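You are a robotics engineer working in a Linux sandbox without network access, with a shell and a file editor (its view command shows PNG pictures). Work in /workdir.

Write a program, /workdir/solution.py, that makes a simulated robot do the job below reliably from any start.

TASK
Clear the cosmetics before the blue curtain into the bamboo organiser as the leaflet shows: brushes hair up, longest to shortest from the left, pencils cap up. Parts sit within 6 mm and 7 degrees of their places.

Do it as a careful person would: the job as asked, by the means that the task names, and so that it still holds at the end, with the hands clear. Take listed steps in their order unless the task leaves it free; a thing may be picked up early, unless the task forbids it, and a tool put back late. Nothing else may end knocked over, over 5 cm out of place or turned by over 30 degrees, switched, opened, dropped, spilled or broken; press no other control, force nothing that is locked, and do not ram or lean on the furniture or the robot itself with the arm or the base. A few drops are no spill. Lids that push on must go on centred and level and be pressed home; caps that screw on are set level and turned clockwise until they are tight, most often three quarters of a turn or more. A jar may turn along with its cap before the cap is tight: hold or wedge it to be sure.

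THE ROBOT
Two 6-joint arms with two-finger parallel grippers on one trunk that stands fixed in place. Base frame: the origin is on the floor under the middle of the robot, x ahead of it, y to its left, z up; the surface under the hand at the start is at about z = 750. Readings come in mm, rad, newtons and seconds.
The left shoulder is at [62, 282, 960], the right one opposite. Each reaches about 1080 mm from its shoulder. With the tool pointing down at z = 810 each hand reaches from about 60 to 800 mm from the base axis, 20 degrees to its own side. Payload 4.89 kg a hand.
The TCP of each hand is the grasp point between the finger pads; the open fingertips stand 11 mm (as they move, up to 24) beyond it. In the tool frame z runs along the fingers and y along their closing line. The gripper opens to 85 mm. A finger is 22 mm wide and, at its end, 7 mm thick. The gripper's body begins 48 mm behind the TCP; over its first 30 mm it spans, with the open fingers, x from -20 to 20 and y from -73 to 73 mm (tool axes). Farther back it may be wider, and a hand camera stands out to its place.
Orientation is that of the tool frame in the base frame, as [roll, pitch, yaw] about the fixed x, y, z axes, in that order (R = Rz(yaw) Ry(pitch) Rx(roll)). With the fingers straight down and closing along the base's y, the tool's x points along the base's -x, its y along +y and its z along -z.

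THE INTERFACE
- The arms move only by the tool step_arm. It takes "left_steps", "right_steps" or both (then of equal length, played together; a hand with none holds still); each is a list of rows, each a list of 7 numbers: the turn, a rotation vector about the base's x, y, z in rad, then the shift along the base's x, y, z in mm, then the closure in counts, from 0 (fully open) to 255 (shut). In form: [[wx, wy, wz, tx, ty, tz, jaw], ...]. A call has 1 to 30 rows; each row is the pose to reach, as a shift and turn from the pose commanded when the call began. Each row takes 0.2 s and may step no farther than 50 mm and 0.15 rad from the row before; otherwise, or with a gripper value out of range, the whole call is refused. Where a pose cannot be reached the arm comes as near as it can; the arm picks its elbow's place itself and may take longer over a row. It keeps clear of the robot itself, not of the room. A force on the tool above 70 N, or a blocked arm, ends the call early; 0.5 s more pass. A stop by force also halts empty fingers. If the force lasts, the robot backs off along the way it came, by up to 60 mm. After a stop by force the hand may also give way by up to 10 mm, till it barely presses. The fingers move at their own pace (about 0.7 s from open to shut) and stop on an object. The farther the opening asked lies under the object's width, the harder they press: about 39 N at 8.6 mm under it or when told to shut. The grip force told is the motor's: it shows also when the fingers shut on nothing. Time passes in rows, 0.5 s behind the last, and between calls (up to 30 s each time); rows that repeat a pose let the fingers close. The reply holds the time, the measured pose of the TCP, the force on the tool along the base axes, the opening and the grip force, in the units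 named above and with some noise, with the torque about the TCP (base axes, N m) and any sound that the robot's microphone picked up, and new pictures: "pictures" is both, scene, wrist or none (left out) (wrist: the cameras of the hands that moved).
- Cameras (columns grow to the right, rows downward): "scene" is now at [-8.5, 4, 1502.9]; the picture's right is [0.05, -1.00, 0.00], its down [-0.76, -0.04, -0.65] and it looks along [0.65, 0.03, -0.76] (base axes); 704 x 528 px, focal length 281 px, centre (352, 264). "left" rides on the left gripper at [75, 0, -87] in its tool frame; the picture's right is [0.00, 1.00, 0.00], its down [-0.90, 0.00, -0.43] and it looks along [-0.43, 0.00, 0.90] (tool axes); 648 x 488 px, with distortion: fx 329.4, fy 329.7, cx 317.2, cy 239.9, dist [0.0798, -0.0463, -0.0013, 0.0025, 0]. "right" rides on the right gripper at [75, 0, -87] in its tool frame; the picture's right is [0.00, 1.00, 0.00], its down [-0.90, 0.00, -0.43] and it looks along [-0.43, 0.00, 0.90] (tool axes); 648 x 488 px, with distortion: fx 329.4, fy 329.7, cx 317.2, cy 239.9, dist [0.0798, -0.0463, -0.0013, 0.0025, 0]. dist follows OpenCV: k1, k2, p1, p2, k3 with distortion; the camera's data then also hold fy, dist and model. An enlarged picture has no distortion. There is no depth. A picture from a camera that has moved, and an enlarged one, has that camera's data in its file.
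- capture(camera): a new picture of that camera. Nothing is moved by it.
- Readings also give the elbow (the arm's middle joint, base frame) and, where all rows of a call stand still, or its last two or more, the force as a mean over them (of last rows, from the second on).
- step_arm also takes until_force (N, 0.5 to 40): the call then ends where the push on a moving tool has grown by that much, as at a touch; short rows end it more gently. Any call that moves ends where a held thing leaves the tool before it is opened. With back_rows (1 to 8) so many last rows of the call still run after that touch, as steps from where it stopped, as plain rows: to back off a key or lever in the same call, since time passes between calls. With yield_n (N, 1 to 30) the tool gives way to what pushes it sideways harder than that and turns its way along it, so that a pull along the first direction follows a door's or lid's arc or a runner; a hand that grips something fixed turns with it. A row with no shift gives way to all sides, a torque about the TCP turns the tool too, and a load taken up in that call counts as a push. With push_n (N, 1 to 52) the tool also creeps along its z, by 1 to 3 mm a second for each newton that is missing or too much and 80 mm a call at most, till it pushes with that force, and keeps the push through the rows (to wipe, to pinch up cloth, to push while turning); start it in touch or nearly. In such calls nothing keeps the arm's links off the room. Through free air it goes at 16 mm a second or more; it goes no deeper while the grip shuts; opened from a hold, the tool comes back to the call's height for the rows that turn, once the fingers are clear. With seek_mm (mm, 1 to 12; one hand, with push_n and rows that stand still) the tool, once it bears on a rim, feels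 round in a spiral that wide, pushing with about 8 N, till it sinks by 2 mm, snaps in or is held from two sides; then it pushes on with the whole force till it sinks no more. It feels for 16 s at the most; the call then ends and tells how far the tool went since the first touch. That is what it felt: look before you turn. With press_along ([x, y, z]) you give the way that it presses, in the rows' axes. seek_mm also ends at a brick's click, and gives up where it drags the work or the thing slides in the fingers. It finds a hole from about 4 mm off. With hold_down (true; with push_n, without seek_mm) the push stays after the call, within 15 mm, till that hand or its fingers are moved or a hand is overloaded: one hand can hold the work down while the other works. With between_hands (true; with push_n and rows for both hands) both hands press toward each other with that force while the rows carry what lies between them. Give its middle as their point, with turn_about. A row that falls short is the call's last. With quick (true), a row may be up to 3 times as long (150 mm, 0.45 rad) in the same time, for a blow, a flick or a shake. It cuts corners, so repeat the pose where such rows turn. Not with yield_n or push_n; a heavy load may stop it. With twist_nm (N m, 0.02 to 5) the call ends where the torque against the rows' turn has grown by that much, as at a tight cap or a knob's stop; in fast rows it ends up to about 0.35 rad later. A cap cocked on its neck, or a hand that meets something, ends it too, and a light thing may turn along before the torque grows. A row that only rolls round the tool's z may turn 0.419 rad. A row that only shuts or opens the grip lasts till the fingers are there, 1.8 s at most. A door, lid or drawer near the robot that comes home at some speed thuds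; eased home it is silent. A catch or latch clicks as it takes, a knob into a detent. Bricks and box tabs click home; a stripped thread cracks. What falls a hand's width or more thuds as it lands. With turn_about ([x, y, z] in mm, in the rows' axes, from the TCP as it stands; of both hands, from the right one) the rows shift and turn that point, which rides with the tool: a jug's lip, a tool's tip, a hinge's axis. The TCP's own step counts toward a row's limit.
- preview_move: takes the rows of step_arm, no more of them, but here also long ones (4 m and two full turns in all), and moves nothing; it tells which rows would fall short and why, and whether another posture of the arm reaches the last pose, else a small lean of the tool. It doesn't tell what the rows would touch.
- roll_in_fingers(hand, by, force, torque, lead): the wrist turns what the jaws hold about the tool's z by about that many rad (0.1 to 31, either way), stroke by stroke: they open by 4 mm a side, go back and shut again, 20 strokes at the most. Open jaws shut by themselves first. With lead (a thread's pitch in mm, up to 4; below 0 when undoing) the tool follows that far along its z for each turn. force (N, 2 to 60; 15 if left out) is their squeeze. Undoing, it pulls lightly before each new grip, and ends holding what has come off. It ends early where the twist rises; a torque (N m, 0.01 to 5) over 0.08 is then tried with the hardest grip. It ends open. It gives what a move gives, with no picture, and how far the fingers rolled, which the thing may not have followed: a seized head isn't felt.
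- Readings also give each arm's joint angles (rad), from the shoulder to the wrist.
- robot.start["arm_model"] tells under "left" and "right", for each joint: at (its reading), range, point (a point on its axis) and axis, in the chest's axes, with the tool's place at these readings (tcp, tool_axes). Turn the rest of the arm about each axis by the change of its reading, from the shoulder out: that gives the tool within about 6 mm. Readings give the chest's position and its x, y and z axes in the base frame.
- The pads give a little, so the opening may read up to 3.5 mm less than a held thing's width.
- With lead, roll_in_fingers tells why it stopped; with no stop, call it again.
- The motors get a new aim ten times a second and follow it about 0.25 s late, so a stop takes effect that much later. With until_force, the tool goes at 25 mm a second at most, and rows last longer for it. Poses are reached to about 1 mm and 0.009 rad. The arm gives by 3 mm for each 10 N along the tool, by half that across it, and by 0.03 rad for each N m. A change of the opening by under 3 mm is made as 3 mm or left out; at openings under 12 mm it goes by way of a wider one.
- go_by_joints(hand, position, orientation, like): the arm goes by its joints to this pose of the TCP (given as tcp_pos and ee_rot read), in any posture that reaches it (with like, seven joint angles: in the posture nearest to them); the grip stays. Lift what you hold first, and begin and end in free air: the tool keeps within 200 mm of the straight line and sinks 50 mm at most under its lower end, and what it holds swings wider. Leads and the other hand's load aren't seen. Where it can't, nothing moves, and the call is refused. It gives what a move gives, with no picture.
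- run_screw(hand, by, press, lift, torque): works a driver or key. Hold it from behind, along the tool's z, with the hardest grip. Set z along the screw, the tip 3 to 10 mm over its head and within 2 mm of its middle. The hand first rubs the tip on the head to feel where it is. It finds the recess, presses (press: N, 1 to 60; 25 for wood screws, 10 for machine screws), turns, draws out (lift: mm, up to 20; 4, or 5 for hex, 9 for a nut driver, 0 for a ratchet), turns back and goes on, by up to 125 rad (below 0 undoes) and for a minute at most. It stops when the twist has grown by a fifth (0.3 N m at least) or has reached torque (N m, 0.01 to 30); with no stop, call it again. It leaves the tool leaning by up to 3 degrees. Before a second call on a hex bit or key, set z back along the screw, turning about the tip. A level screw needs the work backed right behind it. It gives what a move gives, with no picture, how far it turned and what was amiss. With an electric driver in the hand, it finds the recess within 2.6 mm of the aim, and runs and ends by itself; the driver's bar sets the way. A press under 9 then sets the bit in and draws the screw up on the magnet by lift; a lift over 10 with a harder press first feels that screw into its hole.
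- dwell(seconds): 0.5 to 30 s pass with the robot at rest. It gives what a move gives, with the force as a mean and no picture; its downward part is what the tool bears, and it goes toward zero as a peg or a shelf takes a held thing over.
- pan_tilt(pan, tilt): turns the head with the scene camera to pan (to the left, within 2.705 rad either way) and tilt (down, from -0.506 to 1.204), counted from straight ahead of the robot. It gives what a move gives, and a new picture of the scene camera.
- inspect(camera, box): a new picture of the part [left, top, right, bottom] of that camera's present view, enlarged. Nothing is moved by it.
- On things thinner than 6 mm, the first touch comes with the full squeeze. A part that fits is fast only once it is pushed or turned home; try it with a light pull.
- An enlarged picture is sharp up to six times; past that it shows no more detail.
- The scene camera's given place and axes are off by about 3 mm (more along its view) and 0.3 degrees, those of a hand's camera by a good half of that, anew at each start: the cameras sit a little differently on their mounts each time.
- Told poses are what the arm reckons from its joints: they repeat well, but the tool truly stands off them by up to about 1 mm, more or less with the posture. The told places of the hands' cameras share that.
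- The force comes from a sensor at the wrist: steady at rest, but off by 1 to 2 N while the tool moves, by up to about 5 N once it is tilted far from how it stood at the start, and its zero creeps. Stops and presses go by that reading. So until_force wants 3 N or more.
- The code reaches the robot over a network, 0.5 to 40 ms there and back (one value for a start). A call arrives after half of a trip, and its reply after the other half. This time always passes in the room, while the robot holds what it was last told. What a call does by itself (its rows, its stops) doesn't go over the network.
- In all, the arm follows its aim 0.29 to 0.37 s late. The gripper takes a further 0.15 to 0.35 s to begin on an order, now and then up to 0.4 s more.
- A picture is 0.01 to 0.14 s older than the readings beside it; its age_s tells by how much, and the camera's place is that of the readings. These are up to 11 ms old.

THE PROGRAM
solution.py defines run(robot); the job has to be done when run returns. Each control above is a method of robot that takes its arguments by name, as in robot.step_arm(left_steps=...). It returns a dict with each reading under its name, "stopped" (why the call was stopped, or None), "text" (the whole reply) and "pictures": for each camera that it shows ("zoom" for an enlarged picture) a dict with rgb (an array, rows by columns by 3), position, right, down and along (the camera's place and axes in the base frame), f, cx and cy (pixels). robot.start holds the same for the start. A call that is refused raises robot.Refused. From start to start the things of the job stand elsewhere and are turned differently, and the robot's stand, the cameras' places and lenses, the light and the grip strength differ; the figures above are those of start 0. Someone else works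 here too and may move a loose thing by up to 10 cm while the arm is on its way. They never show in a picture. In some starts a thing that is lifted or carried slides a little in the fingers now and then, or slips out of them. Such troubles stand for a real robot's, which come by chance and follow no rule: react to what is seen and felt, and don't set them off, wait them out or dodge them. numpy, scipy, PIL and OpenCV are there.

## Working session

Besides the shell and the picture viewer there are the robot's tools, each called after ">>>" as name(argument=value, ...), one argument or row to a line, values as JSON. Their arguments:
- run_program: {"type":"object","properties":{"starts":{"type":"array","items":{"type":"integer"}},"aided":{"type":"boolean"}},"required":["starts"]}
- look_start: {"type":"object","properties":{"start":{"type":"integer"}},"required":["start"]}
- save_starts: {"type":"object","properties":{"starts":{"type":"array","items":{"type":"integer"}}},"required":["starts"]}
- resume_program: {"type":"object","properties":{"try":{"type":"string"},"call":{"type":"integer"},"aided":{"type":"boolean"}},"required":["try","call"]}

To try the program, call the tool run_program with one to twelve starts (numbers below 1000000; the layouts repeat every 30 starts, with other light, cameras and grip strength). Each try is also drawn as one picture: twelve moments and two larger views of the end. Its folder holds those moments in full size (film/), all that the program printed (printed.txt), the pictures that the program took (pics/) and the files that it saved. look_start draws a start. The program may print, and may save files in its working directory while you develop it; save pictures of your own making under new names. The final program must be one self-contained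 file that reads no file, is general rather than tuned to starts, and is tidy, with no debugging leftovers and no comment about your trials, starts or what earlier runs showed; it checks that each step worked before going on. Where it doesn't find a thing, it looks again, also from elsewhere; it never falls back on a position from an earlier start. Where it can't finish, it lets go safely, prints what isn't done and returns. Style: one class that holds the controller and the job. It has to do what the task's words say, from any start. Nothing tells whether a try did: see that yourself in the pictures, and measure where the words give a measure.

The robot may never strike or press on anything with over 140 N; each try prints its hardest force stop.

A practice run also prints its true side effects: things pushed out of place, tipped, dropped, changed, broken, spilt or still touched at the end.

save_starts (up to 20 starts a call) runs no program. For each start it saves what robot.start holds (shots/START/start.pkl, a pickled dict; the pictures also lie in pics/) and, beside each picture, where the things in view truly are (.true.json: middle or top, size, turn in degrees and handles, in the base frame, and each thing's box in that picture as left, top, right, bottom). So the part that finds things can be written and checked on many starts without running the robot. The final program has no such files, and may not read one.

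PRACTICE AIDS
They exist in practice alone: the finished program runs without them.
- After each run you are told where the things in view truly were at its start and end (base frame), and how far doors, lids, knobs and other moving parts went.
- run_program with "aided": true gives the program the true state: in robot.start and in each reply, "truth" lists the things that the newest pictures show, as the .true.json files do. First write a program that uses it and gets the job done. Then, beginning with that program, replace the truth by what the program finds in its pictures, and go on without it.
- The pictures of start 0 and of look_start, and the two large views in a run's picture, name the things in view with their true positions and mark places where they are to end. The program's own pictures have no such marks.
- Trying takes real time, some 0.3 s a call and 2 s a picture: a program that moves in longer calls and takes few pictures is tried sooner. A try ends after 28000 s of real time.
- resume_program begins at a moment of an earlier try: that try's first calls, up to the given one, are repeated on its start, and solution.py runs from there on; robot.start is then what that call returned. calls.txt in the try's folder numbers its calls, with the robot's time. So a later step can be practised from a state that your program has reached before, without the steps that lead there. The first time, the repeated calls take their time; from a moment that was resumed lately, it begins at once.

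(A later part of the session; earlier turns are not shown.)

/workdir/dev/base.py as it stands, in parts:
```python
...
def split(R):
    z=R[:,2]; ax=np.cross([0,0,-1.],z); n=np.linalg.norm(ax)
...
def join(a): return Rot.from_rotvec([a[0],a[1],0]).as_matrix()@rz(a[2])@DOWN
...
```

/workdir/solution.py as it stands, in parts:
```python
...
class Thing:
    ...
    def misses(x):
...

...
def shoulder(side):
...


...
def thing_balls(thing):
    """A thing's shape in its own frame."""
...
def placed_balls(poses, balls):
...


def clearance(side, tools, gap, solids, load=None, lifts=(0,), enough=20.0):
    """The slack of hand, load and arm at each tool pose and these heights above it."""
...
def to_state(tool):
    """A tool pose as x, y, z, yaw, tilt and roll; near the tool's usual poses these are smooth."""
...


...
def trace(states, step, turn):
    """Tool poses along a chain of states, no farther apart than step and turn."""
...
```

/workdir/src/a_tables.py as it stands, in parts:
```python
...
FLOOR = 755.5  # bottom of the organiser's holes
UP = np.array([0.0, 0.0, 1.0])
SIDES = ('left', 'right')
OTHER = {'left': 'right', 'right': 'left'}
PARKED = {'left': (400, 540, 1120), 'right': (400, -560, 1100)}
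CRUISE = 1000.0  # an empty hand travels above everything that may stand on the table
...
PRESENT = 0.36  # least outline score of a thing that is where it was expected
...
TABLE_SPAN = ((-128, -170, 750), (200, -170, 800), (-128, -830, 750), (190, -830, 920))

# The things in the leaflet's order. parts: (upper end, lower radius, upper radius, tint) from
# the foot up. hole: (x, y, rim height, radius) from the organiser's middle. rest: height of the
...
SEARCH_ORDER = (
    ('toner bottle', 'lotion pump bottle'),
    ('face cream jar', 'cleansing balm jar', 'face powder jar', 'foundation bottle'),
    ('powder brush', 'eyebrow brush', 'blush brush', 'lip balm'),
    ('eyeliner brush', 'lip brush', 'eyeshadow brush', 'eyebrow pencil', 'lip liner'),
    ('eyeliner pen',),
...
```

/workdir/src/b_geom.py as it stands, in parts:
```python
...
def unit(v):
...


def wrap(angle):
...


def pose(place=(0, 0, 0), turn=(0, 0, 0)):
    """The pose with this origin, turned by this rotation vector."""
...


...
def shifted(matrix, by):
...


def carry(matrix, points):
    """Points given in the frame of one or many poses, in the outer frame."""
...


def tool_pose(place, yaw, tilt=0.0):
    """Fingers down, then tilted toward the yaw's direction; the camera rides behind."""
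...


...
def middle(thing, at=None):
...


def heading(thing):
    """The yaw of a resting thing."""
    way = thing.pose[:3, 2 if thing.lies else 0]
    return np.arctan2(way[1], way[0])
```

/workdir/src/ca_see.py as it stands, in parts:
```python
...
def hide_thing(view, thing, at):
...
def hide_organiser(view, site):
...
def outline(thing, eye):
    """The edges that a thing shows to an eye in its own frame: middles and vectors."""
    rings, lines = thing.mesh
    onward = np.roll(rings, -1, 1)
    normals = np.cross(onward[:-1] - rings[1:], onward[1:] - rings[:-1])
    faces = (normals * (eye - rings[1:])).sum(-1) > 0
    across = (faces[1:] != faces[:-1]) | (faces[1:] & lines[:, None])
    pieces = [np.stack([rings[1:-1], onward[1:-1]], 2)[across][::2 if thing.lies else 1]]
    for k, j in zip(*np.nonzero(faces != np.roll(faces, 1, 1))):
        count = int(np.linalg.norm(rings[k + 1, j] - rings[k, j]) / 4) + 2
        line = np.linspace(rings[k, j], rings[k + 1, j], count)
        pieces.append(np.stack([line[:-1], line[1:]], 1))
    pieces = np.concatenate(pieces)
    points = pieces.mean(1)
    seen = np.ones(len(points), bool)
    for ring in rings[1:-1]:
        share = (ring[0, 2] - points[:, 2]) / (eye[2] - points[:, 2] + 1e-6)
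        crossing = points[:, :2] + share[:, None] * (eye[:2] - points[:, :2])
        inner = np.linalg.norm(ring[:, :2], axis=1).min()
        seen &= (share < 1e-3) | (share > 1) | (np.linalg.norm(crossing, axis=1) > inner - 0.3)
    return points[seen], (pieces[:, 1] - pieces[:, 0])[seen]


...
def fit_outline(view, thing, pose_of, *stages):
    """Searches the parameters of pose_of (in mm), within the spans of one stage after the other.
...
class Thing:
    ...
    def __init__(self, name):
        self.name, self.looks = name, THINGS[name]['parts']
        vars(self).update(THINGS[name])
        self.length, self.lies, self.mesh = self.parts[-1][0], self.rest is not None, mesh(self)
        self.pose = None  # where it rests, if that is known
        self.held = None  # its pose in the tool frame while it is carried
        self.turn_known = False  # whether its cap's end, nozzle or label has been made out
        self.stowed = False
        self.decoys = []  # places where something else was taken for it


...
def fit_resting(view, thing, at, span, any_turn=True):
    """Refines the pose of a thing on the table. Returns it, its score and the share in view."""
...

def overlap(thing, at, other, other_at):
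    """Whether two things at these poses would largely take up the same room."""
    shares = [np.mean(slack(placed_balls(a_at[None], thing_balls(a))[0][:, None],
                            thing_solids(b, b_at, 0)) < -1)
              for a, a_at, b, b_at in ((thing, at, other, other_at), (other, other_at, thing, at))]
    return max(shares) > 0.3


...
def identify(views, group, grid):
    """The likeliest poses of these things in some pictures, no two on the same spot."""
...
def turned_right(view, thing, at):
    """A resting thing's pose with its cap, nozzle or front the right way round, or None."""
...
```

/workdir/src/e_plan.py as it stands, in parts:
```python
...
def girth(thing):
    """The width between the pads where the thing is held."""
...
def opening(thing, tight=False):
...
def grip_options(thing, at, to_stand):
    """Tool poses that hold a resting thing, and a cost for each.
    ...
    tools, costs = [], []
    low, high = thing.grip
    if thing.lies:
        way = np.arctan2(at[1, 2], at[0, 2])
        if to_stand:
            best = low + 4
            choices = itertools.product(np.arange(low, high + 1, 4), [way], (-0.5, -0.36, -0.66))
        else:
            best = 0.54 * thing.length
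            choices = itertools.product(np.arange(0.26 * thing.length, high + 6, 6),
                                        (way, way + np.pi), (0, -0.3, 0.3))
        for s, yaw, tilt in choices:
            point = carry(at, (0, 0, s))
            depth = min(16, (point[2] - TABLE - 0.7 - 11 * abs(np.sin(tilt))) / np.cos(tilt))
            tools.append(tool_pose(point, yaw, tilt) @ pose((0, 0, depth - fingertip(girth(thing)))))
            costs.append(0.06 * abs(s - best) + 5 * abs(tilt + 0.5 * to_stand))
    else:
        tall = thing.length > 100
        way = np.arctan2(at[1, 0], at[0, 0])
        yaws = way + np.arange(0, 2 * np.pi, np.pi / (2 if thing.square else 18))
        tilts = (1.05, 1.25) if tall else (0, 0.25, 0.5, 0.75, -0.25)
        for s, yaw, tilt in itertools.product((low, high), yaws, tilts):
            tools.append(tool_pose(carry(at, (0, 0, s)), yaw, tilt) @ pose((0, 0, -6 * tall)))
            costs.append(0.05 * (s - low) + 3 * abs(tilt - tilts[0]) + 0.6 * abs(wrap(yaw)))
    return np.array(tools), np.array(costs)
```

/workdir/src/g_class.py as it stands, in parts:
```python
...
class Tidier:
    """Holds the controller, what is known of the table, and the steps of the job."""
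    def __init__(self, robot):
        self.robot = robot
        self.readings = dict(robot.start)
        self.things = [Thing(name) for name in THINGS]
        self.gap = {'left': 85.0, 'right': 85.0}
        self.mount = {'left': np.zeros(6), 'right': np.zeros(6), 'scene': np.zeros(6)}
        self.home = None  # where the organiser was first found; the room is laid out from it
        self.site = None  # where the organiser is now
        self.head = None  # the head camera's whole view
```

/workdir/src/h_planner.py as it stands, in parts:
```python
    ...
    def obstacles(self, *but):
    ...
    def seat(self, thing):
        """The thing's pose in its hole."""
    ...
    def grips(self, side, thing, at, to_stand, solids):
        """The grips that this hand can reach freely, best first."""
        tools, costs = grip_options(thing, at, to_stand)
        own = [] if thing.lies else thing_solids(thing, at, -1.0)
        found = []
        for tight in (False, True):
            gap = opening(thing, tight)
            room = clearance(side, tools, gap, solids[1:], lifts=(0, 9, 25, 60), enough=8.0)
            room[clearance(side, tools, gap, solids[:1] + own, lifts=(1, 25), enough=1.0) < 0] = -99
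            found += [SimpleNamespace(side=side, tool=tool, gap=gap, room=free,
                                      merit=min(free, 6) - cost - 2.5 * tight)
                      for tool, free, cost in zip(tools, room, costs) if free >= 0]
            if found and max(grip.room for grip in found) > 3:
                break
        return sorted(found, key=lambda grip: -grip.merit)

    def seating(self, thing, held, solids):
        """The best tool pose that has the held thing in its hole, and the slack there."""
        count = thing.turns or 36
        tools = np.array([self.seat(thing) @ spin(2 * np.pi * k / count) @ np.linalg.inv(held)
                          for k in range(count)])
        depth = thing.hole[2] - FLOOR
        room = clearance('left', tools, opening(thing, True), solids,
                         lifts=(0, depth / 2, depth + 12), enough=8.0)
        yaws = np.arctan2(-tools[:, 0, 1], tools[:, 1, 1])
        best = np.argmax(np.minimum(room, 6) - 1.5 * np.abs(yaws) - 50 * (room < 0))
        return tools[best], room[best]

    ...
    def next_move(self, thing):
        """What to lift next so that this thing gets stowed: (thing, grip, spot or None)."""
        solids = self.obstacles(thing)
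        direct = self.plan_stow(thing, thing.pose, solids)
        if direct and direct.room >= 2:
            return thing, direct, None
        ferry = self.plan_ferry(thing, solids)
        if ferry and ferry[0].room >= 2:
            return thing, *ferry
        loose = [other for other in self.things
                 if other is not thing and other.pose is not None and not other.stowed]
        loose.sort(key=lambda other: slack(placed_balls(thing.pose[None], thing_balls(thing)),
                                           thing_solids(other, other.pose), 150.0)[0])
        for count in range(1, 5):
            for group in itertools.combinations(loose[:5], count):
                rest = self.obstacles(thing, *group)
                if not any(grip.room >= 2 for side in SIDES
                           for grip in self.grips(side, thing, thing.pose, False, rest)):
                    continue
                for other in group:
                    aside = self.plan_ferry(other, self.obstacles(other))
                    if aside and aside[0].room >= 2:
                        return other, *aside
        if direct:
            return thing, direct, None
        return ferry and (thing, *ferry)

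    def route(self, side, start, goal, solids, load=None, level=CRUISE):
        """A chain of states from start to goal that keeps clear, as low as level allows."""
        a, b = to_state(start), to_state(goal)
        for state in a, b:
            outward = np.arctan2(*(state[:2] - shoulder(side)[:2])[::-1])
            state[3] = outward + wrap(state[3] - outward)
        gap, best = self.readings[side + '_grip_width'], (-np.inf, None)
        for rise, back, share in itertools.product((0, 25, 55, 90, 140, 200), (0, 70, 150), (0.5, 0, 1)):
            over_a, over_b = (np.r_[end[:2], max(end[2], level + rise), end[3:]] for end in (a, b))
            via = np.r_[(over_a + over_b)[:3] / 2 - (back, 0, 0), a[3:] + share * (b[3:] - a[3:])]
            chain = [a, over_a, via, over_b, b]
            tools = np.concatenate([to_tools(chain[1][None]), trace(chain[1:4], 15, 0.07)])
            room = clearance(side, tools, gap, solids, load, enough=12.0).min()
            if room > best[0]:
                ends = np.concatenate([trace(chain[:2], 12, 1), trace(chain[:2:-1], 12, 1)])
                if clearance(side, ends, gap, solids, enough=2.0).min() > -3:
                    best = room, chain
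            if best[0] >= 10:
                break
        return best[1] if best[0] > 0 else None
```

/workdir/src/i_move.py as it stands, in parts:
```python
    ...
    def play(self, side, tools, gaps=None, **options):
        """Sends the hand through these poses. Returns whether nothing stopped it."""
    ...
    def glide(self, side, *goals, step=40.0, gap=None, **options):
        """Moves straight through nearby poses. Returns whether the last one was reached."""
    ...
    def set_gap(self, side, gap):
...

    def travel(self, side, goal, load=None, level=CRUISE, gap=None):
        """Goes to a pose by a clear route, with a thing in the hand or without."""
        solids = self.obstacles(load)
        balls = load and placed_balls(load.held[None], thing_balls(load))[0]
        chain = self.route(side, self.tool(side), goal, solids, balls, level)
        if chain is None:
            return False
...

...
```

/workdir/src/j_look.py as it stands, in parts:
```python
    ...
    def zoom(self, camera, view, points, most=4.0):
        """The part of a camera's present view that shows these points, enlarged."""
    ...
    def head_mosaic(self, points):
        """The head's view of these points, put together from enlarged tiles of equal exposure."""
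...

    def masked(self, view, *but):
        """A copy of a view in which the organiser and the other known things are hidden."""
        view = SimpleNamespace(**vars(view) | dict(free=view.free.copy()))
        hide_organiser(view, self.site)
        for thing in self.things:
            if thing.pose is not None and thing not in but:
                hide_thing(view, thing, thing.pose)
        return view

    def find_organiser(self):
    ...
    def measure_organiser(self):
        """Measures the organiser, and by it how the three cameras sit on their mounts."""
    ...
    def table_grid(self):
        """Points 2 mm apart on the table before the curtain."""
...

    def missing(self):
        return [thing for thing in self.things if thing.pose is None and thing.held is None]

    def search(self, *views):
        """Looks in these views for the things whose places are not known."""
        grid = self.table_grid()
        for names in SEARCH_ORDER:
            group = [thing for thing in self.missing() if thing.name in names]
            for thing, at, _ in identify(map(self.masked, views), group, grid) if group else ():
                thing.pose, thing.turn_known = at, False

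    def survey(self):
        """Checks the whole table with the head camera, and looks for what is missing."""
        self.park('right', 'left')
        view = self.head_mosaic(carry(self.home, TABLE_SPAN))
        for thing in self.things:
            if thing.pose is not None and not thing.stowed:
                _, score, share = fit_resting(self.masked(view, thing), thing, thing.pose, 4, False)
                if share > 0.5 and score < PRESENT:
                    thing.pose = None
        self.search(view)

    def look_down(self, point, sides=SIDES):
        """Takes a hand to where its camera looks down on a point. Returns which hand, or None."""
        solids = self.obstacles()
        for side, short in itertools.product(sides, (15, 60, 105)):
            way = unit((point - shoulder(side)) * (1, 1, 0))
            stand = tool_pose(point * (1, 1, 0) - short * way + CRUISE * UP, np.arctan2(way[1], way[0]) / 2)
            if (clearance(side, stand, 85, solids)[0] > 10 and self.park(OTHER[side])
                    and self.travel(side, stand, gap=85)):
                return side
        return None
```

```bash
cd /workdir && python3 - <<'E'
import re
def sub(p,a,b,n=1):
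    s=open(p).read(); assert a in s,(p,a); open(p,'w').write(s.replace(a,b,n))

# tables
sub('src/a_tables.py',"""# The things in the leaflet's order.""","""# Points on the table over which the hands search, from the organiser's middle.
STATIONS = ((60, -290, 750), (90, -510, 750), (70, -730, 750))

# The things in the leaflet's order.""")

# seeing
sub('src/ca_see.py',"""    points = pieces.mean(1)
    seen = np.ones(len(points), bool)
""","""    points = pieces.mean(1)
    seen = points[:, 2] > (thing.depth if thing.stowed else -1)
""")
sub('src/ca_see.py',"""        self.pose = None  # where it rests, if that is known
        self.held = None  # its pose in the tool frame while it is carried
        self.turn_known = False  # whether its cap's end, nozzle or label has been made out
""","""        self.depth = self.hole[2] - FLOOR
        self.pose = None  # where it rests, if that is known
        self.held = None  # its pose in the tool frame while it is carried
        self.measured = False  # whether a hand's camera has made out its place and turn
""")
sub('src/ca_see.py',"""def overlap(""","""def fit_held(view, thing, tool):
    \"\"\"Refines the pose of a thing that may have slid in the fingers.\"\"\"
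    at = tool @ thing.held
    ways = np.array([at[:3, 2], tool[:3, 1], np.cross(tool[:3, 1], at[:3, 2])])

    def pose_of(rows):
        return shifted(np.tile(at, (len(rows), 1, 1)), rows @ ways)

    return fit_outline(view, thing, pose_of, (20, 2, 0) if thing.lies else (10, 2, 3))


def fit_leaning(view, thing, at):
    \"\"\"Refines the pose of a thing that stands in its hole and may lean there.\"\"\"
    def pose_of(rows):
        leans = np.tile(np.eye(4), (len(rows), 1, 1))
        leans[:, :3, :3] = Rotation.from_rotvec(rows * (1, 1, 0) / thing.length).as_matrix()
        return at @ leans

    if not thing.lies:
        return fit_resting(view, thing, at, 2.5, False)
    return fit_outline(view, thing, pose_of, (0.09 * thing.length, 0.09 * thing.length, 0))


def overlap(""")

# grips
sub('src/e_plan.py',"""        way = np.arctan2(at[1, 0], at[0, 0])
""","""        way = np.arctan2(at[1, 0], at[0, 0]) if thing.square else 0.0
""")
sub('src/e_plan.py',"(0, 0.25, 0.5, 0.75, -0.25)","(0, 0.25, 0.5, 0.75, -0.25, 0.95, -0.5)")
sub('src/e_plan.py',"np.arange(0.26 * thing.length, high + 6, 6)","np.arange(*span, 6)")
sub('src/e_plan.py',"""            best = 0.54 * thing.length
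""","""            best = 0.54 * thing.length
            span = (12, thing.length - 9) if thing.seam else (0.26 * thing.length, high + 6)
""")

# planner
sub('src/h_planner.py',"lifts=(1, 25), enough=1.0) < 0] = -99","lifts=(1, 25, 50, 75), enough=1.0) < 0] = -99")
sub('src/h_planner.py',"""            found += [SimpleNamespace(side=side, tool=tool, gap=gap, room=free,
                                      merit=min(free, 6) - cost - 2.5 * tight)
                      for tool, free, cost in zip(tools, room, costs) if free >= 0]""","""            found += [SimpleNamespace(side=side, to_stand=to_stand, index=k, tool=tools[k], gap=gap,
                                      room=room[k], merit=min(room[k], 6) - costs[k] - 2.5 * tight)
                      for k in np.flatnonzero(room >= 0)]""")
sub('src/h_planner.py',"""        depth = thing.hole[2] - FLOOR
        room = clearance('left', tools, opening(thing, True), solids,
                         lifts=(0, depth / 2, depth + 12), enough=8.0)""","""        room = clearance('left', tools, opening(thing, True), solids,
                         lifts=(0, thing.depth / 2, thing.depth + 12), enough=8.0)""")
sub('src/h_planner.py',"""        loose = [other for other in self.things
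                 if other is not thing and other.pose is not None and not other.stowed]
""","""        loose = [other for other in self.loose() if other is not thing]
""")
s=open('src/h_planner.py').read()
s=s[:s.index("    def route(")]+'''    def route(self, side, start, goal, solids, load=None):
        """A clear chain of states from start to goal: up, across and down. Loads travel low."""
        a, b = to_state(start), to_state(goal)
        for state in a, b:
            outward = np.arctan2(*(state[:2] - shoulder(side)[:2])[::-1])
            state[3] = outward + wrap(state[3] - outward)
        gap, best = self.readings[side + '_grip_width'], (0.0, None)
        level, spare = (CRUISE, 0) if load is None else (a[2] + 20, 15)
        least = min(clearance(side, start, gap, solids)[0], 0) - 3
        rises = (0, 25, 55, 90, 140, 200, -40, -80)[:8 if load is None else 6]
        for rise, back, share in itertools.product(rises, (0, 70, 150), (0.5, 0, 1)):
            over_a, over_b = (np.r_[end[:2], max(end[2] + spare, level + rise), end[3:]] for end in (a, b))
            via = np.r_[(over_a + over_b)[:3] / 2 - (back, 0, 0), a[3:] + share * (b[3:] - a[3:])]
            chain = [a, over_a, via, over_b, b]
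            room = clearance(side, trace(chain[1:4], 15, 0.07), gap, solids, load, enough=12.0).min()
            if (room > best[0] and clearance(side, trace(chain[:2], 12, 1), gap, solids).min() > least
                    and clearance(side, trace(chain[3:], 12, 1), gap, solids).min() > -3):
                best = room, chain
            if best[0] >= 10:
                break
        return best[1]
'''
open('src/h_planner.py','w').write(s)
sub('src/g_class.py',"""        self.head = None  # the head camera's whole view
""","""        self.head = None  # the head camera's whole view
        self.doubtful = True  # whether something has left the place where it was known

    def loose(self):
        return [thing for thing in self.things if thing.pose is not None and not thing.stowed]

    def missing(self):
        return [thing for thing in self.things if thing.pose is None and thing.held is None]

    def lose(self, thing):
        thing.pose, thing.held, thing.stowed, thing.measured = None, None, False, False
        self.doubtful = True
""")

# moving
s=open('src/i_move.py').read()
s=s[:s.index("    def travel(")]+'''    def fly(self, side, goal, load=None, gap=None):
        """Goes to a pose by a clear route, with a thing in the hand or without."""
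        balls = load and placed_balls(load.held[None], thing_balls(load))[0]
        chain = self.route(side, self.tool(side), goal, self.obstacles(load), balls)
        if chain is None:
            return False
        pace = (44, 0.13) if load is None else (30, 0.11)
        tools, last = trace(chain[:4], *pace), np.concatenate([trace(chain[3:], 30, 0.13), [goal]])
        gaps = [self.gap[side]] * len(tools) + [self.gap[side] if gap is None else gap] * len(last)
        return self.play(side, np.concatenate([tools, last]), gaps) and self.is_at(side, goal)

    def park(self, *sides):
        """Takes hands out of the head camera's view and the other arm's way."""
        goals = {side: tool_pose(PARKED[side], 0) for side in sides}
        return all([self.is_at(side, goal) or self.fly(side, goal) for side, goal in goals.items()])

    def travel(self, side, goal, load=None, gap=None):
        """Goes to a pose once the other hand is out of the way."""
        return self.park(OTHER[side]) and self.fly(side, goal, load, gap)
'''
open('src/i_move.py','w').write(s)

# looking
s=open('src/j_look.py').read()
s=s.replace('''    def masked(self, view, *but):
        """A copy of a view in which the organiser and the other known things are hidden."""
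        view = SimpleNamespace(**vars(view) | dict(free=view.free.copy()))
        hide_organiser(view, self.site)
        for thing in self.things:
            if thing.pose is not None and thing not in but:
                hide_thing(view, thing, thing.pose)
        return view
''','''    def masked(self, view, subject=None):
        """A copy of a view in which what may hide the subject is marked."""
        view = SimpleNamespace(**vars(view) | dict(free=view.free.copy()))
        farthest = np.inf
        if subject and subject.stowed:
            farthest = np.linalg.norm((subject.pose[:3, 3] - view.eye)[:2])
        else:
            hide_organiser(view, self.site)
        for thing in self.things:
            if (thing.pose is not None and thing is not subject
                    and np.linalg.norm((thing.pose[:3, 3] - view.eye)[:2]) < farthest):
                hide_thing(view, thing, thing.pose)
        return view
''')
s=s[:s.index("    def missing(")]+'''    def search(self, *views):
        """Looks in these views for the things whose places are not known."""
        grid = self.table_grid()
        for names in SEARCH_ORDER:
            group = [thing for thing in self.missing() if thing.name in names]
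            for thing, at, _ in identify(map(self.masked, views), group, grid) if group else ():
                thing.pose = at

    def drop_absent(self, view, things):
        """Gives up the places of things that a view should show and does not."""
        for thing in things:
            at, score, share = fit_resting(self.masked(view, thing), thing, thing.pose, 3, False)
            if share > 0.6 and score < PRESENT:
                self.lose(thing)

    def look_down(self, point, attempt=0):
        """Takes a hand to where its camera looks down on a point. Returns which hand, or None."""
        solids, stands = self.obstacles(), []
        for side, short in itertools.product(SIDES, (15, 60, 105)):
            way = unit((point - shoulder(side)) * (1, 1, 0))
            stand = tool_pose(point * (1, 1, 0) - short * way + CRUISE * UP, np.arctan2(way[1], way[0]) / 2)
            if clearance(side, stand, 85, solids)[0] > 10:
                stands.append((side, stand))
        for side, stand in stands[attempt % max(len(stands), 1):]:
            if self.travel(side, stand, gap=85):
                return side
        return None

    def measure(self, side, view, thing):
        """Measures a resting thing that a hand's camera shows. Returns whether that worked."""
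        open_view, at = self.masked(view, thing), thing.pose
        for _ in range(4):
            start, (at, score, share) = at, fit_resting(open_view, thing, at, 8, not thing.measured)
            if np.linalg.norm(middle(thing, at) - middle(thing, start)) < 7:
                break
        if share < 0.35:
            return False
        if score < PRESENT:
            thing.decoys += [] if thing.measured else [middle(thing)]
            self.lose(thing)
            return False
        close = self.masked(self.zoom(side, view, surroundings(thing, at)), thing)
        at = fit_resting(close, thing, at, 1.5, False)[0]
        if not thing.measured or np.linalg.norm(middle(thing, at) - middle(thing)) > 8:
            thing.pose, at = at, turned_right(close, thing, at)
        thing.measured = at is not None
        if thing.measured:
            thing.pose = at
        return thing.measured

    def examine(self, thing):
        """Measures a thing from above, and with it those close by that are not measured yet."""
        for attempt in range(4):
            if thing.measured or thing.pose is None:
                return
            centre = middle(thing)
            side = self.look_down(centre, 2 * attempt + attempt // 2)
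            if side:
                view = self.view(side)
                for other in [thing] + [other for other in self.loose() if other is not thing]:
                    if not other.measured and np.linalg.norm((middle(other) - centre)[:2]) < 115:
                        self.measure(side, view, other)

    def examine_all(self):
        for thing in sorted(self.loose(), key=lambda thing: -middle(thing)[1]):
            self.examine(thing)

    def survey(self):
        """Checks the whole table with the head camera; the hands look for what that misses."""
        self.park('right', 'left')
        view = self.head_mosaic(carry(self.home, TABLE_SPAN))
        self.drop_absent(view, self.loose())
        self.search(view)
        self.examine_all()
        if self.missing():
            sides = (self.look_down(carry(self.home, station)) for station in STATIONS)
            self.search(*[self.view(side) for side in sides if side])
            self.examine_all()
        self.doubtful = False
'''
open('src/j_look.py','w').write(s)
s=open('src/b_geom.py').read()
s=s[:s.index("def heading(")]+'''def surroundings(thing, at):
    """The corners of a box that holds a thing with room to spare."""
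    wide = 42 if thing.nozzle else 10 + max(max(part[1:3]) for part in thing.parts)
    return carry(at, list(itertools.product((-wide, wide), (-wide, wide), (-6, thing.length + 6))))
'''
open('src/b_geom.py','w').write(s)
E
grep -n heading src/*.py
cat > src/k_handle.py <<'E'

    # ------------------------------------------------------------ handling

    def holds(self, side, thing):
        return 0.5 * girth(thing) < self.readings[side + '_grip_width'] < girth(thing) + 3

    def height_over(self, side, tool):
        return self.tool(side)[2, 3] - tool[2, 3]

    def rise(self, side, height):
        return self.glide(side, shifted(self.tool(side), height * UP), step=25)

    def aim(self, thing, grip):
        """Takes a last look from above the grip. Returns the tool pose to grip at, or None."""
        side = grip.side
        above = shifted(grip.tool, (70 if thing.lies or thing.length < 100 else 100) * UP)
        wide = 85 if clearance(side, above, 85, self.obstacles())[0] > 3 else grip.gap
        if not self.travel(side, above, gap=wide):
            return None
        if abs(self.readings[side + '_grip_width'] - wide) > 4:
            self.set_gap(side, wide)
        view = self.view(side)
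        if not self.measure(side, view, thing):
            thing.measured = False
            return None
        self.drop_absent(view, [other for other in self.loose() if other is not thing
                                and np.linalg.norm(middle(other) - grip.tool[:3, 3]) < 170])
        tool = grip_options(thing, thing.pose, grip.to_stand)[0][grip.index]
        change = np.linalg.inv(grip.tool) @ tool
        room = clearance(side, tool, grip.gap, self.obstacles(thing)[1:], lifts=(0, 25, 60))[0]
        if self.doubtful or room < -0.5 or np.linalg.norm(change[:3, 3]) > 10 or np.trace(change) < 3.97:
            return None
        return tool

    def grasp(self, thing, grip):
        """Takes a thing into the hand. Returns whether it is held."""
        side, tool = grip.side, self.aim(thing, grip)
        if tool is None:
            return False
        height = self.height_over(side, tool)
        self.glide(side, shifted(tool, height * UP), gap=grip.gap)
        self.set_gap(side, grip.gap)
        free = not self.feel_down(side, shifted(tool, 3 * thing.lies * UP), 4.5, 4.0)
        if free and thing.lies:  # the fingertips find the table and stay just off it
            self.feel_down(side, shifted(tool, -4 * UP), 0.8)
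            free = self.height_over(side, tool) < 1.5
            self.rise(side, 0.8)
        if free:
            self.set_gap(side, 0)
            if self.holds(side, thing):
                thing.held, thing.pose, thing.stowed = np.linalg.inv(tool) @ thing.pose, None, False
                return True
            self.set_gap(side, grip.gap)
        self.rise(side, height)
        thing.measured, self.doubtful = False, True
        return False

    def let_go(self, side, thing, gap):
        """Opens the fingers on a thing that rests, and notes where it was left."""
        thing.pose, thing.held = self.tool(side) @ thing.held, None
        self.set_gap(side, gap)

    def lay_down(self, thing, grip, spot):
        """Sets the held thing down at a free spot."""
        side, tool = grip.side, spot @ np.linalg.inv(thing.held)
        for _ in range(2):
            if self.travel(side, shifted(tool, 20 * UP), thing) or not self.holds(side, thing):
                break
        if not self.holds(side, thing):
            return self.lose(thing)
        there = np.linalg.norm((self.tool(side) - tool)[:2, 3]) < 5
        foot = shifted(self.tool(side), -self.height_over(side, tool) * UP)
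        if not self.feel_down(side, shifted(foot, 4 * UP), 3.0, 4.0):
            self.feel_down(side, shifted(foot, -5 * UP), 0.8)
        self.rise(side, 0.6)
        there = there and abs(self.height_over(side, tool)) < 3
        self.let_go(side, thing, grip.gap)
        self.rise(side, 60)
        thing.pose = spot
        if not there:
            self.lose(thing)

    def look_at_hole(self, thing):
        """Measures the organiser and the held thing anew. Returns whether both were seen."""
        view, tool = self.view('left'), self.tool('left')
        at, score, _ = fit_held(view, thing, tool)
        if score < PRESENT:
            return False
        thing.held = np.linalg.inv(tool) @ at
        hide_thing(view, thing, at)
        for other in self.things:
            if other.pose is not None:
                hide_thing(view, other, other.pose)
        site, _, support = fit_organiser([view], self.site, (1, 1, 0.5, 0.004), 0, (3, 2, 1.5))
        if support > 0.4:
            self.site = site
        return True

    def insert(self, thing):
        """Lowers the held thing into its hole and lets go. Returns whether it got there."""
        tool = self.seating(thing, thing.held, self.obstacles(thing))[0]
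        turn = np.linalg.inv(self.seat(thing)) @ tool @ thing.held
        if not self.travel('left', shifted(tool, (thing.depth + 14) * UP), thing):
            return False
        for offset in (0, 2.5, -2.5, 5, -5):
            if not (self.holds('left', thing) and self.look_at_hole(thing)):
                return False
            tool = self.seat(thing) @ turn @ np.linalg.inv(thing.held)
            tool = shifted(tool, offset * np.cross(tool[:3, 1], UP))
            hover = shifted(tool, (thing.depth + 4) * UP)
            self.glide('left', shifted(hover, 6 * UP), hover, hover, step=6)
            for height, step, force in (thing.depth - 4, 1.0, 4.0), (3, 4.0, 7.0), (-5, 0.8, 3.0):
                if self.feel_down('left', shifted(tool, height * UP), step, force):
                    break
            if self.height_over('left', tool) < 3 and self.holds('left', thing):
                self.let_go('left', thing, opening(thing, True))
                return True
            self.glide('left', shifted(hover, 10 * UP), step=15)
        return False

    def withdraw(self, thing):
        """Draws the open hand back from a thing in its hole, and checks that it stands there."""
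        back = self.tool('left') @ pose((0, 0, -35 - (girth(thing) / 2 if thing.length > 70 else 15)))
        self.glide('left', back, back, step=12)
        at = shifted(thing.pose, self.seat(thing)[:3, 3] - thing.pose[:3, 3])
        thing.pose, thing.stowed = at, True
        at, score, _ = fit_leaning(self.masked(self.view('left'), thing), thing, at)
        if score < PRESENT:
            return self.lose(thing)
        thing.pose = at
        if thing.nozzle:
            thing.measured = False
            self.examine(thing)
            thing.stowed = thing.stowed and thing.pose[:3, 0] @ self.site[:3, 0] > np.cos(0.07)

    def stow(self, thing):
        """Gets one thing into its hole, clearing the way to it if need be."""
        for _ in range(12):
            if self.doubtful or thing.pose is None:
                self.survey()
            self.examine(thing)
            if thing.pose is None:
                continue
            move = self.next_move(thing)
            if not move:
                return
            load, grip, spot = move
            origin = load.pose
            if not self.grasp(load, grip):
                continue
            if spot is None and self.insert(load):
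                self.withdraw(load)
            else:
                self.lay_down(load, grip, origin if spot is None else spot)
            if thing.stowed:
                return

    def work(self):
        if not self.measure_organiser():
            print('Not done: the organiser was not found.')
            return
        for thing in self.things:
            self.stow(thing)
        self.park('right', 'left')
        left = [thing.name for thing in self.things if not thing.stowed]
        print('Not done: ' + ', '.join(left) if left else 'All is in the organiser.')


def run(robot):
    Tidier(robot).work()
E
cat > dev/x3.py <<'E'


# ================= debugging harness
import pickle, time, traceback
np.set_printoptions(suppress=True, precision=1, linewidth=170)
class Spy:
    def __init__(s, robot): s.r=robot; s.n=0; s.start=robot.start; s.Refused=robot.Refused; s.truth=robot.start.get('truth'); s.t=0
    def __getattr__(s, k):
        f=getattr(s.r,k)
        def g(**a):
            out=f(**a); s.n+=1; s.t=out.get('t',s.t)
            if out.get('truth') is not None and out.get('pictures'): s.truth=out['truth']
            if out.get('stopped') or 'sound' in out.get('text','').lower() or 'heard' in out.get('text','').lower():
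                side='left' if 'left_steps' in a else 'right'
                snd=[l for l in out.get('text','').split('\n') if 'sound' in l.lower() or 'heard' in l.lower()]
                log('   stop', str(out.get('stopped'))[:70], snd, np.array(out.get(side+'_contact_force',0)), out.get(side+'_grip_width'))
            return out
        return g
LOG=open('log.txt','w'); REC=[]; G={}; NOTE=[]
def log(*a): print(f"{G['spy'].n:4d} {G['spy'].t:6.1f}",*a,file=LOG,flush=True)
def state(j): return dict(site=j.site,home=j.home,mount={k:v.copy() for k,v in j.mount.items()},things={t.name:(t.pose,t.held,t.stowed,t.measured) for t in j.things},
    readings={k:v for k,v in j.readings.items() if k not in('pictures','text','arm_model','truth')},truth=G['spy'].truth,n=G['spy'].n)
def true_of(t):
    T=G['spy'].truth
    T=T.get('things') if isinstance(T,dict) else T
    for x in T or []:
        if x['name']==t.name: return x
def vs_truth(t,at):
    x=true_of(t)
    return '' if not x else f"true-est {np.array(x['centre'])-middle(t,at)} tilt {x['tilt']} yaw {x['yaw']}"
def watch(name):
    f=globals()[name]
    def g(view,thing,*a):
        out=f(view,thing,*a)
        if not G.get('quiet'):
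            start=a[0]@thing.held if name=='fit_held' else a[0]
            d=(np.linalg.inv(start)@out[0]); d=carry(d,(0,0,thing.length/2))-(0,0,thing.length/2)
            REC.append(dict(kind=name,pic=view.pic,name=thing.name,args=a,out=out,held=thing.held))
            if name!='fit_resting' or a[1]!=3 or out[1]<.45 and out[2]>.6: log('  ',name,thing.name,a[1:] ,'d',d,f'score {out[1]:.2f} share {out[2]:.2f}',vs_truth(thing,out[0]))
        return out
    globals()[name]=g
for _n in ('fit_resting','fit_held','fit_leaning'): watch(_n)
_fo=fit_organiser
def fit_organiser(views,site,*a):
    out=_fo(views,site,*a); log('   organiser',(out[0]-site)[:3,3],f'yaw {1e3*(out[0][1,0]-site[1,0]):.1f} sup {out[2]:.2f}',out[0][:3,3]); return out
for _n in ('cap_evidence','nozzle_turn'):
    def _w(f,n):
        def g(view,thing,at):
            o=f(view,thing,at); log('  ',n,thing.name,o and round(float(o),3)); REC.append(dict(kind=n,pic=view.pic,name=thing.name,args=(at,),out=o)); return o
        return g
    globals()[_n]=_w(globals()[_n],_n)
class Debug(Tidier):
    def prepared(s,camera,picture):
        v=super().prepared(camera,picture); v.pic=G['spy'].n; REC.append(dict(kind='pic',camera=camera,**state(s))); return v
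    def search(s,*v):
        G['quiet']=True; m=s.missing(); super().search(*v); G['quiet']=False
        log('search',len(v),'found',[t.name for t in m if t.pose is not None] if len(m)<16 else '..','missing',[t.name for t in s.missing()])
    def lose(s,t):
        log('LOSE',t.name); NOTE.append(f'lose {t.name}@{G["spy"].n}'); super().lose(t)
    def route(s,side,a,b,*r):
        o=super().route(side,a,b,*r)
        if o is None: log('NOROUTE',side,to_state(a),to_state(b)); NOTE.append(f'noroute@{G["spy"].n}'); REC.append(dict(kind='noroute',side=side,a=a,b=b,**state(s)))
        return o
    def is_at(s,side,goal):
        o=super().is_at(side,goal); e=np.linalg.norm((goal-s.tool(side))[:3,3])
        if not o and e<60: log('   not at',side,(s.tool(side)-goal)[:3,3],to_state(goal)*[1,1,1,57,57,57])
        return o
    def next_move(s,t):
        t0=time.process_time(); REC.append(dict(kind='plan',name=t.name,**state(s))); m=super().next_move(t)
        log('PLAN',t.name,'->',m and (m[0].name,m[1].side,'room %.1f gap %.0f'%(m[1].room,m[1].gap),to_state(m[1].tool)*[1,1,1,57,57,57],None if m[2] is None else middle(m[0],m[2])),'%.1fs'%(time.process_time()-t0))
        if not m: NOTE.append('noplan '+t.name)
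        return m
    def feel_down(s,side,goal,*a):
        o=super().feel_down(side,goal,*a); log('   feel',a,o,'left to go',(s.tool(side)-goal)[:3,3],'F',np.array(s.readings[side+'_contact_force'])); return o
def _wrap(n):
    def g(s,*a):
        o=getattr(Tidier,n)(s,*a); nm=a[0].name if a and isinstance(a[0],Thing) else ''
        log(n.upper(),nm,o,'w',s.readings['left_grip_width'],s.readings['right_grip_width'])
        if o is False: NOTE.append(f'{n} {nm} failed@{G["spy"].n}')
        return o
    setattr(Debug,n,g)
for _n in ('grasp','insert','lay_down','withdraw','survey','measure_organiser'): _wrap(_n)
def run(robot):
    G['spy']=Spy(robot); j=Debug(G['spy'])
    try: j.work()
    except Exception: traceback.print_exc(); log(traceback.format_exc())
    REC.append(dict(kind='end',**state(j))); pickle.dump(REC,open('rec.pkl','wb')); print(f"t {G['spy'].t:.0f} calls {G['spy'].n}",'; '.join(NOTE[:25]))
E
dev/build.sh dev/x3.py && python3 -m pyflakes solution.py 2>/dev/null | head
```

```text
(no output)
```

>>> run_program(
  starts=[0],
  aided=true,
)

```text
start 0: the program ran to its end; ended at 590 s after 360 calls; force stops 0; side effects: none; picture: runs/016_start0/film.png
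truly, at the start (base frame, mm): bamboo organiser middle [562.0, 365.0, 783.0], turned -90.0 degrees; face cream jar middle [696.0, -70.0, 770.0], turned -70.0 degrees; cleansing balm jar middle [698.0, -144.0, 767.0], turned -90.0 degrees; face powder jar middle [676.0, -216.0, 769.0], turned -100.0 degrees; foundation bottle middle [692.0, -18.0, 777.0], turned -84.0 degrees; toner bottle middle [516.0, -398.0, 827.0], turned 160.0 degrees; lotion pump bottle middle [722.0, -418.0, 822.0], turned 101.0 degrees; lip balm middle [599.0, 35.0, 757.0], turned -174.0 degrees; eyeliner pen middle [518.0, -132.0, 754.0], turned -31.0 degrees; eyebrow pencil middle [634.0, 165.0, 755.0], turned 65.0 degrees; lip liner middle [527.0, -12.0, 754.0], turned 178.0 degrees; powder brush middle [601.0, -117.0, 757.0], turned 91.0 degrees; eyeliner brush middle [604.0, 83.0, 753.0], turned -37.0 degrees; eyebrow brush middle [649.0, 19.0, 756.0], turned -85.0 degrees; blush brush middle [665.0, -321.0, 757.0], turned 165.0 degrees; lip brush middle [595.0, -267.0, 753.0], turned 153.0 degrees
truly, at the end (base frame, mm): bamboo organiser middle [562.0, 365.0, 783.0], turned -90.0 degrees; face cream jar middle [694.0, -73.0, 770.0], turned -68.0 degrees; cleansing balm jar middle [698.0, -146.0, 767.0], turned -90.0 degrees; face powder jar middle [676.0, -216.0, 769.0], turned -100.0 degrees; toner bottle middle [516.0, -398.0, 827.0], turned 160.0 degrees; lotion pump bottle middle [530.0, 41.0, 822.0], turned 32.0 degrees; blush brush middle [665.0, -321.0, 757.0], turned 165.0 degrees; lotion pump middle [529.0, 43.0, 907.0], slid to -0.0 (shut 0.0, open 9.0); toner cap middle [516.0, -398.0, 903.0], turned 160.0 degrees; face cream jar lid middle [694.0, -73.0, 793.0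], turned -68.0 degrees; cleansing balm jar lid middle [698.0, -146.0, 790.0], turned -90.0 degrees; pencil drawer middle [500.0, 191.0, 691.0], slid to 68.0 (shut 0.0, open 190.0); face powder jar lid middle [676.0, -216.0, 791.0], turned -100.0 degrees; tissue pack middle [756.0, -662.0, 1144.0], turned -89.0 degrees
truly, parts that move: lotion pump slides from 0 (shut) to 9 (open) mm: -0 at the start, -0 to -0 on the way, -0 at the end; pencil drawer slides from 0 (shut) to 190 (open) mm: 68 at the start, 68 to 68 on the way, 68 at the end
Traceback (most recent call last):
  File "solution.py", line 1604, in run
    try: j.work()
         ~~~~~~^^
  File "solution.py", line 1512, in work
    self.stow(thing)
    ~~~~~~~~~^^^^^^^
  File "solution.py", line 1498, in stow
    if not self.grasp(load, grip):
           ~~~~~~~~~~^^^^^^^^^^^^
  File "solution.py", line 1596, in g
    o=getattr(Tidier,n)(s,*a); nm=a[0].name if a and isinstance(a[0],Thing) else ''
  File "solution.py", line 1386, in grasp
    side, tool = grip.side, self.aim(thing, grip)
                            ~~~~~~~~^^^^^^^^^^^^^
  File "solution.py", line 1367, in aim
    if not self.travel(side, above, gap=wide):
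           ~~~~~~~~~~~^^^^^^^^^^^^^^^^^^^^^^^
  File "solution.py", line 1165, in travel
    return self.park(OTHER[side]) and self.fly(side, goal, load, gap)
                                      ~~~~~~~~^^^^^^^^^^^^^^^^^^^^^^^
  File "solution.py", line 1156, in fly
    return self.play(side, np.concatenate([tools, last]), gaps) and self.is_at(side, goal)
           ~~~~~~~~~^^^^^^^^^^^^^^^^^^^^^^^^^^^^^^^^^^^^^^^^^^^
  File "solution.py", line 1122, in play
    self.readings.update(self.robot.step_arm(**{side + '_steps': rows.tolist()}, **options))
                         ~~~~~~~~~~~~~~~~~~~^^^^^^^^^^^^^^^^^^^^^^^^^^^^^^^^^^^^^^^^^^^^^^^
  File "solution.py", line 1530, in g
    out=f(**a); s.n+=1; s.t=out.get('t',s.t)
Refused: row 1 steps farther than a row can; nothing moved
t 590 calls 359 grasp foundation bottle failed@122; lose foundation bottle@153; grasp eyebrow brush failed@153; noroute@181; grasp blush brush failed@181; noroute@181; grasp blush brush failed@181; noroute@181; grasp blush brush failed@181; noroute@181; grasp blush brush failed@181; noroute@181; grasp blush brush failed@181; noroute@181; grasp blush brush failed@181; noroute@181; grasp blush brush failed@181; noroute@181; grasp blush brush failed@181; noroute@181; grasp blush brush failed@181; noroute@181; grasp blush brush failed@181; noroute@181; grasp blush brush failed@181
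```

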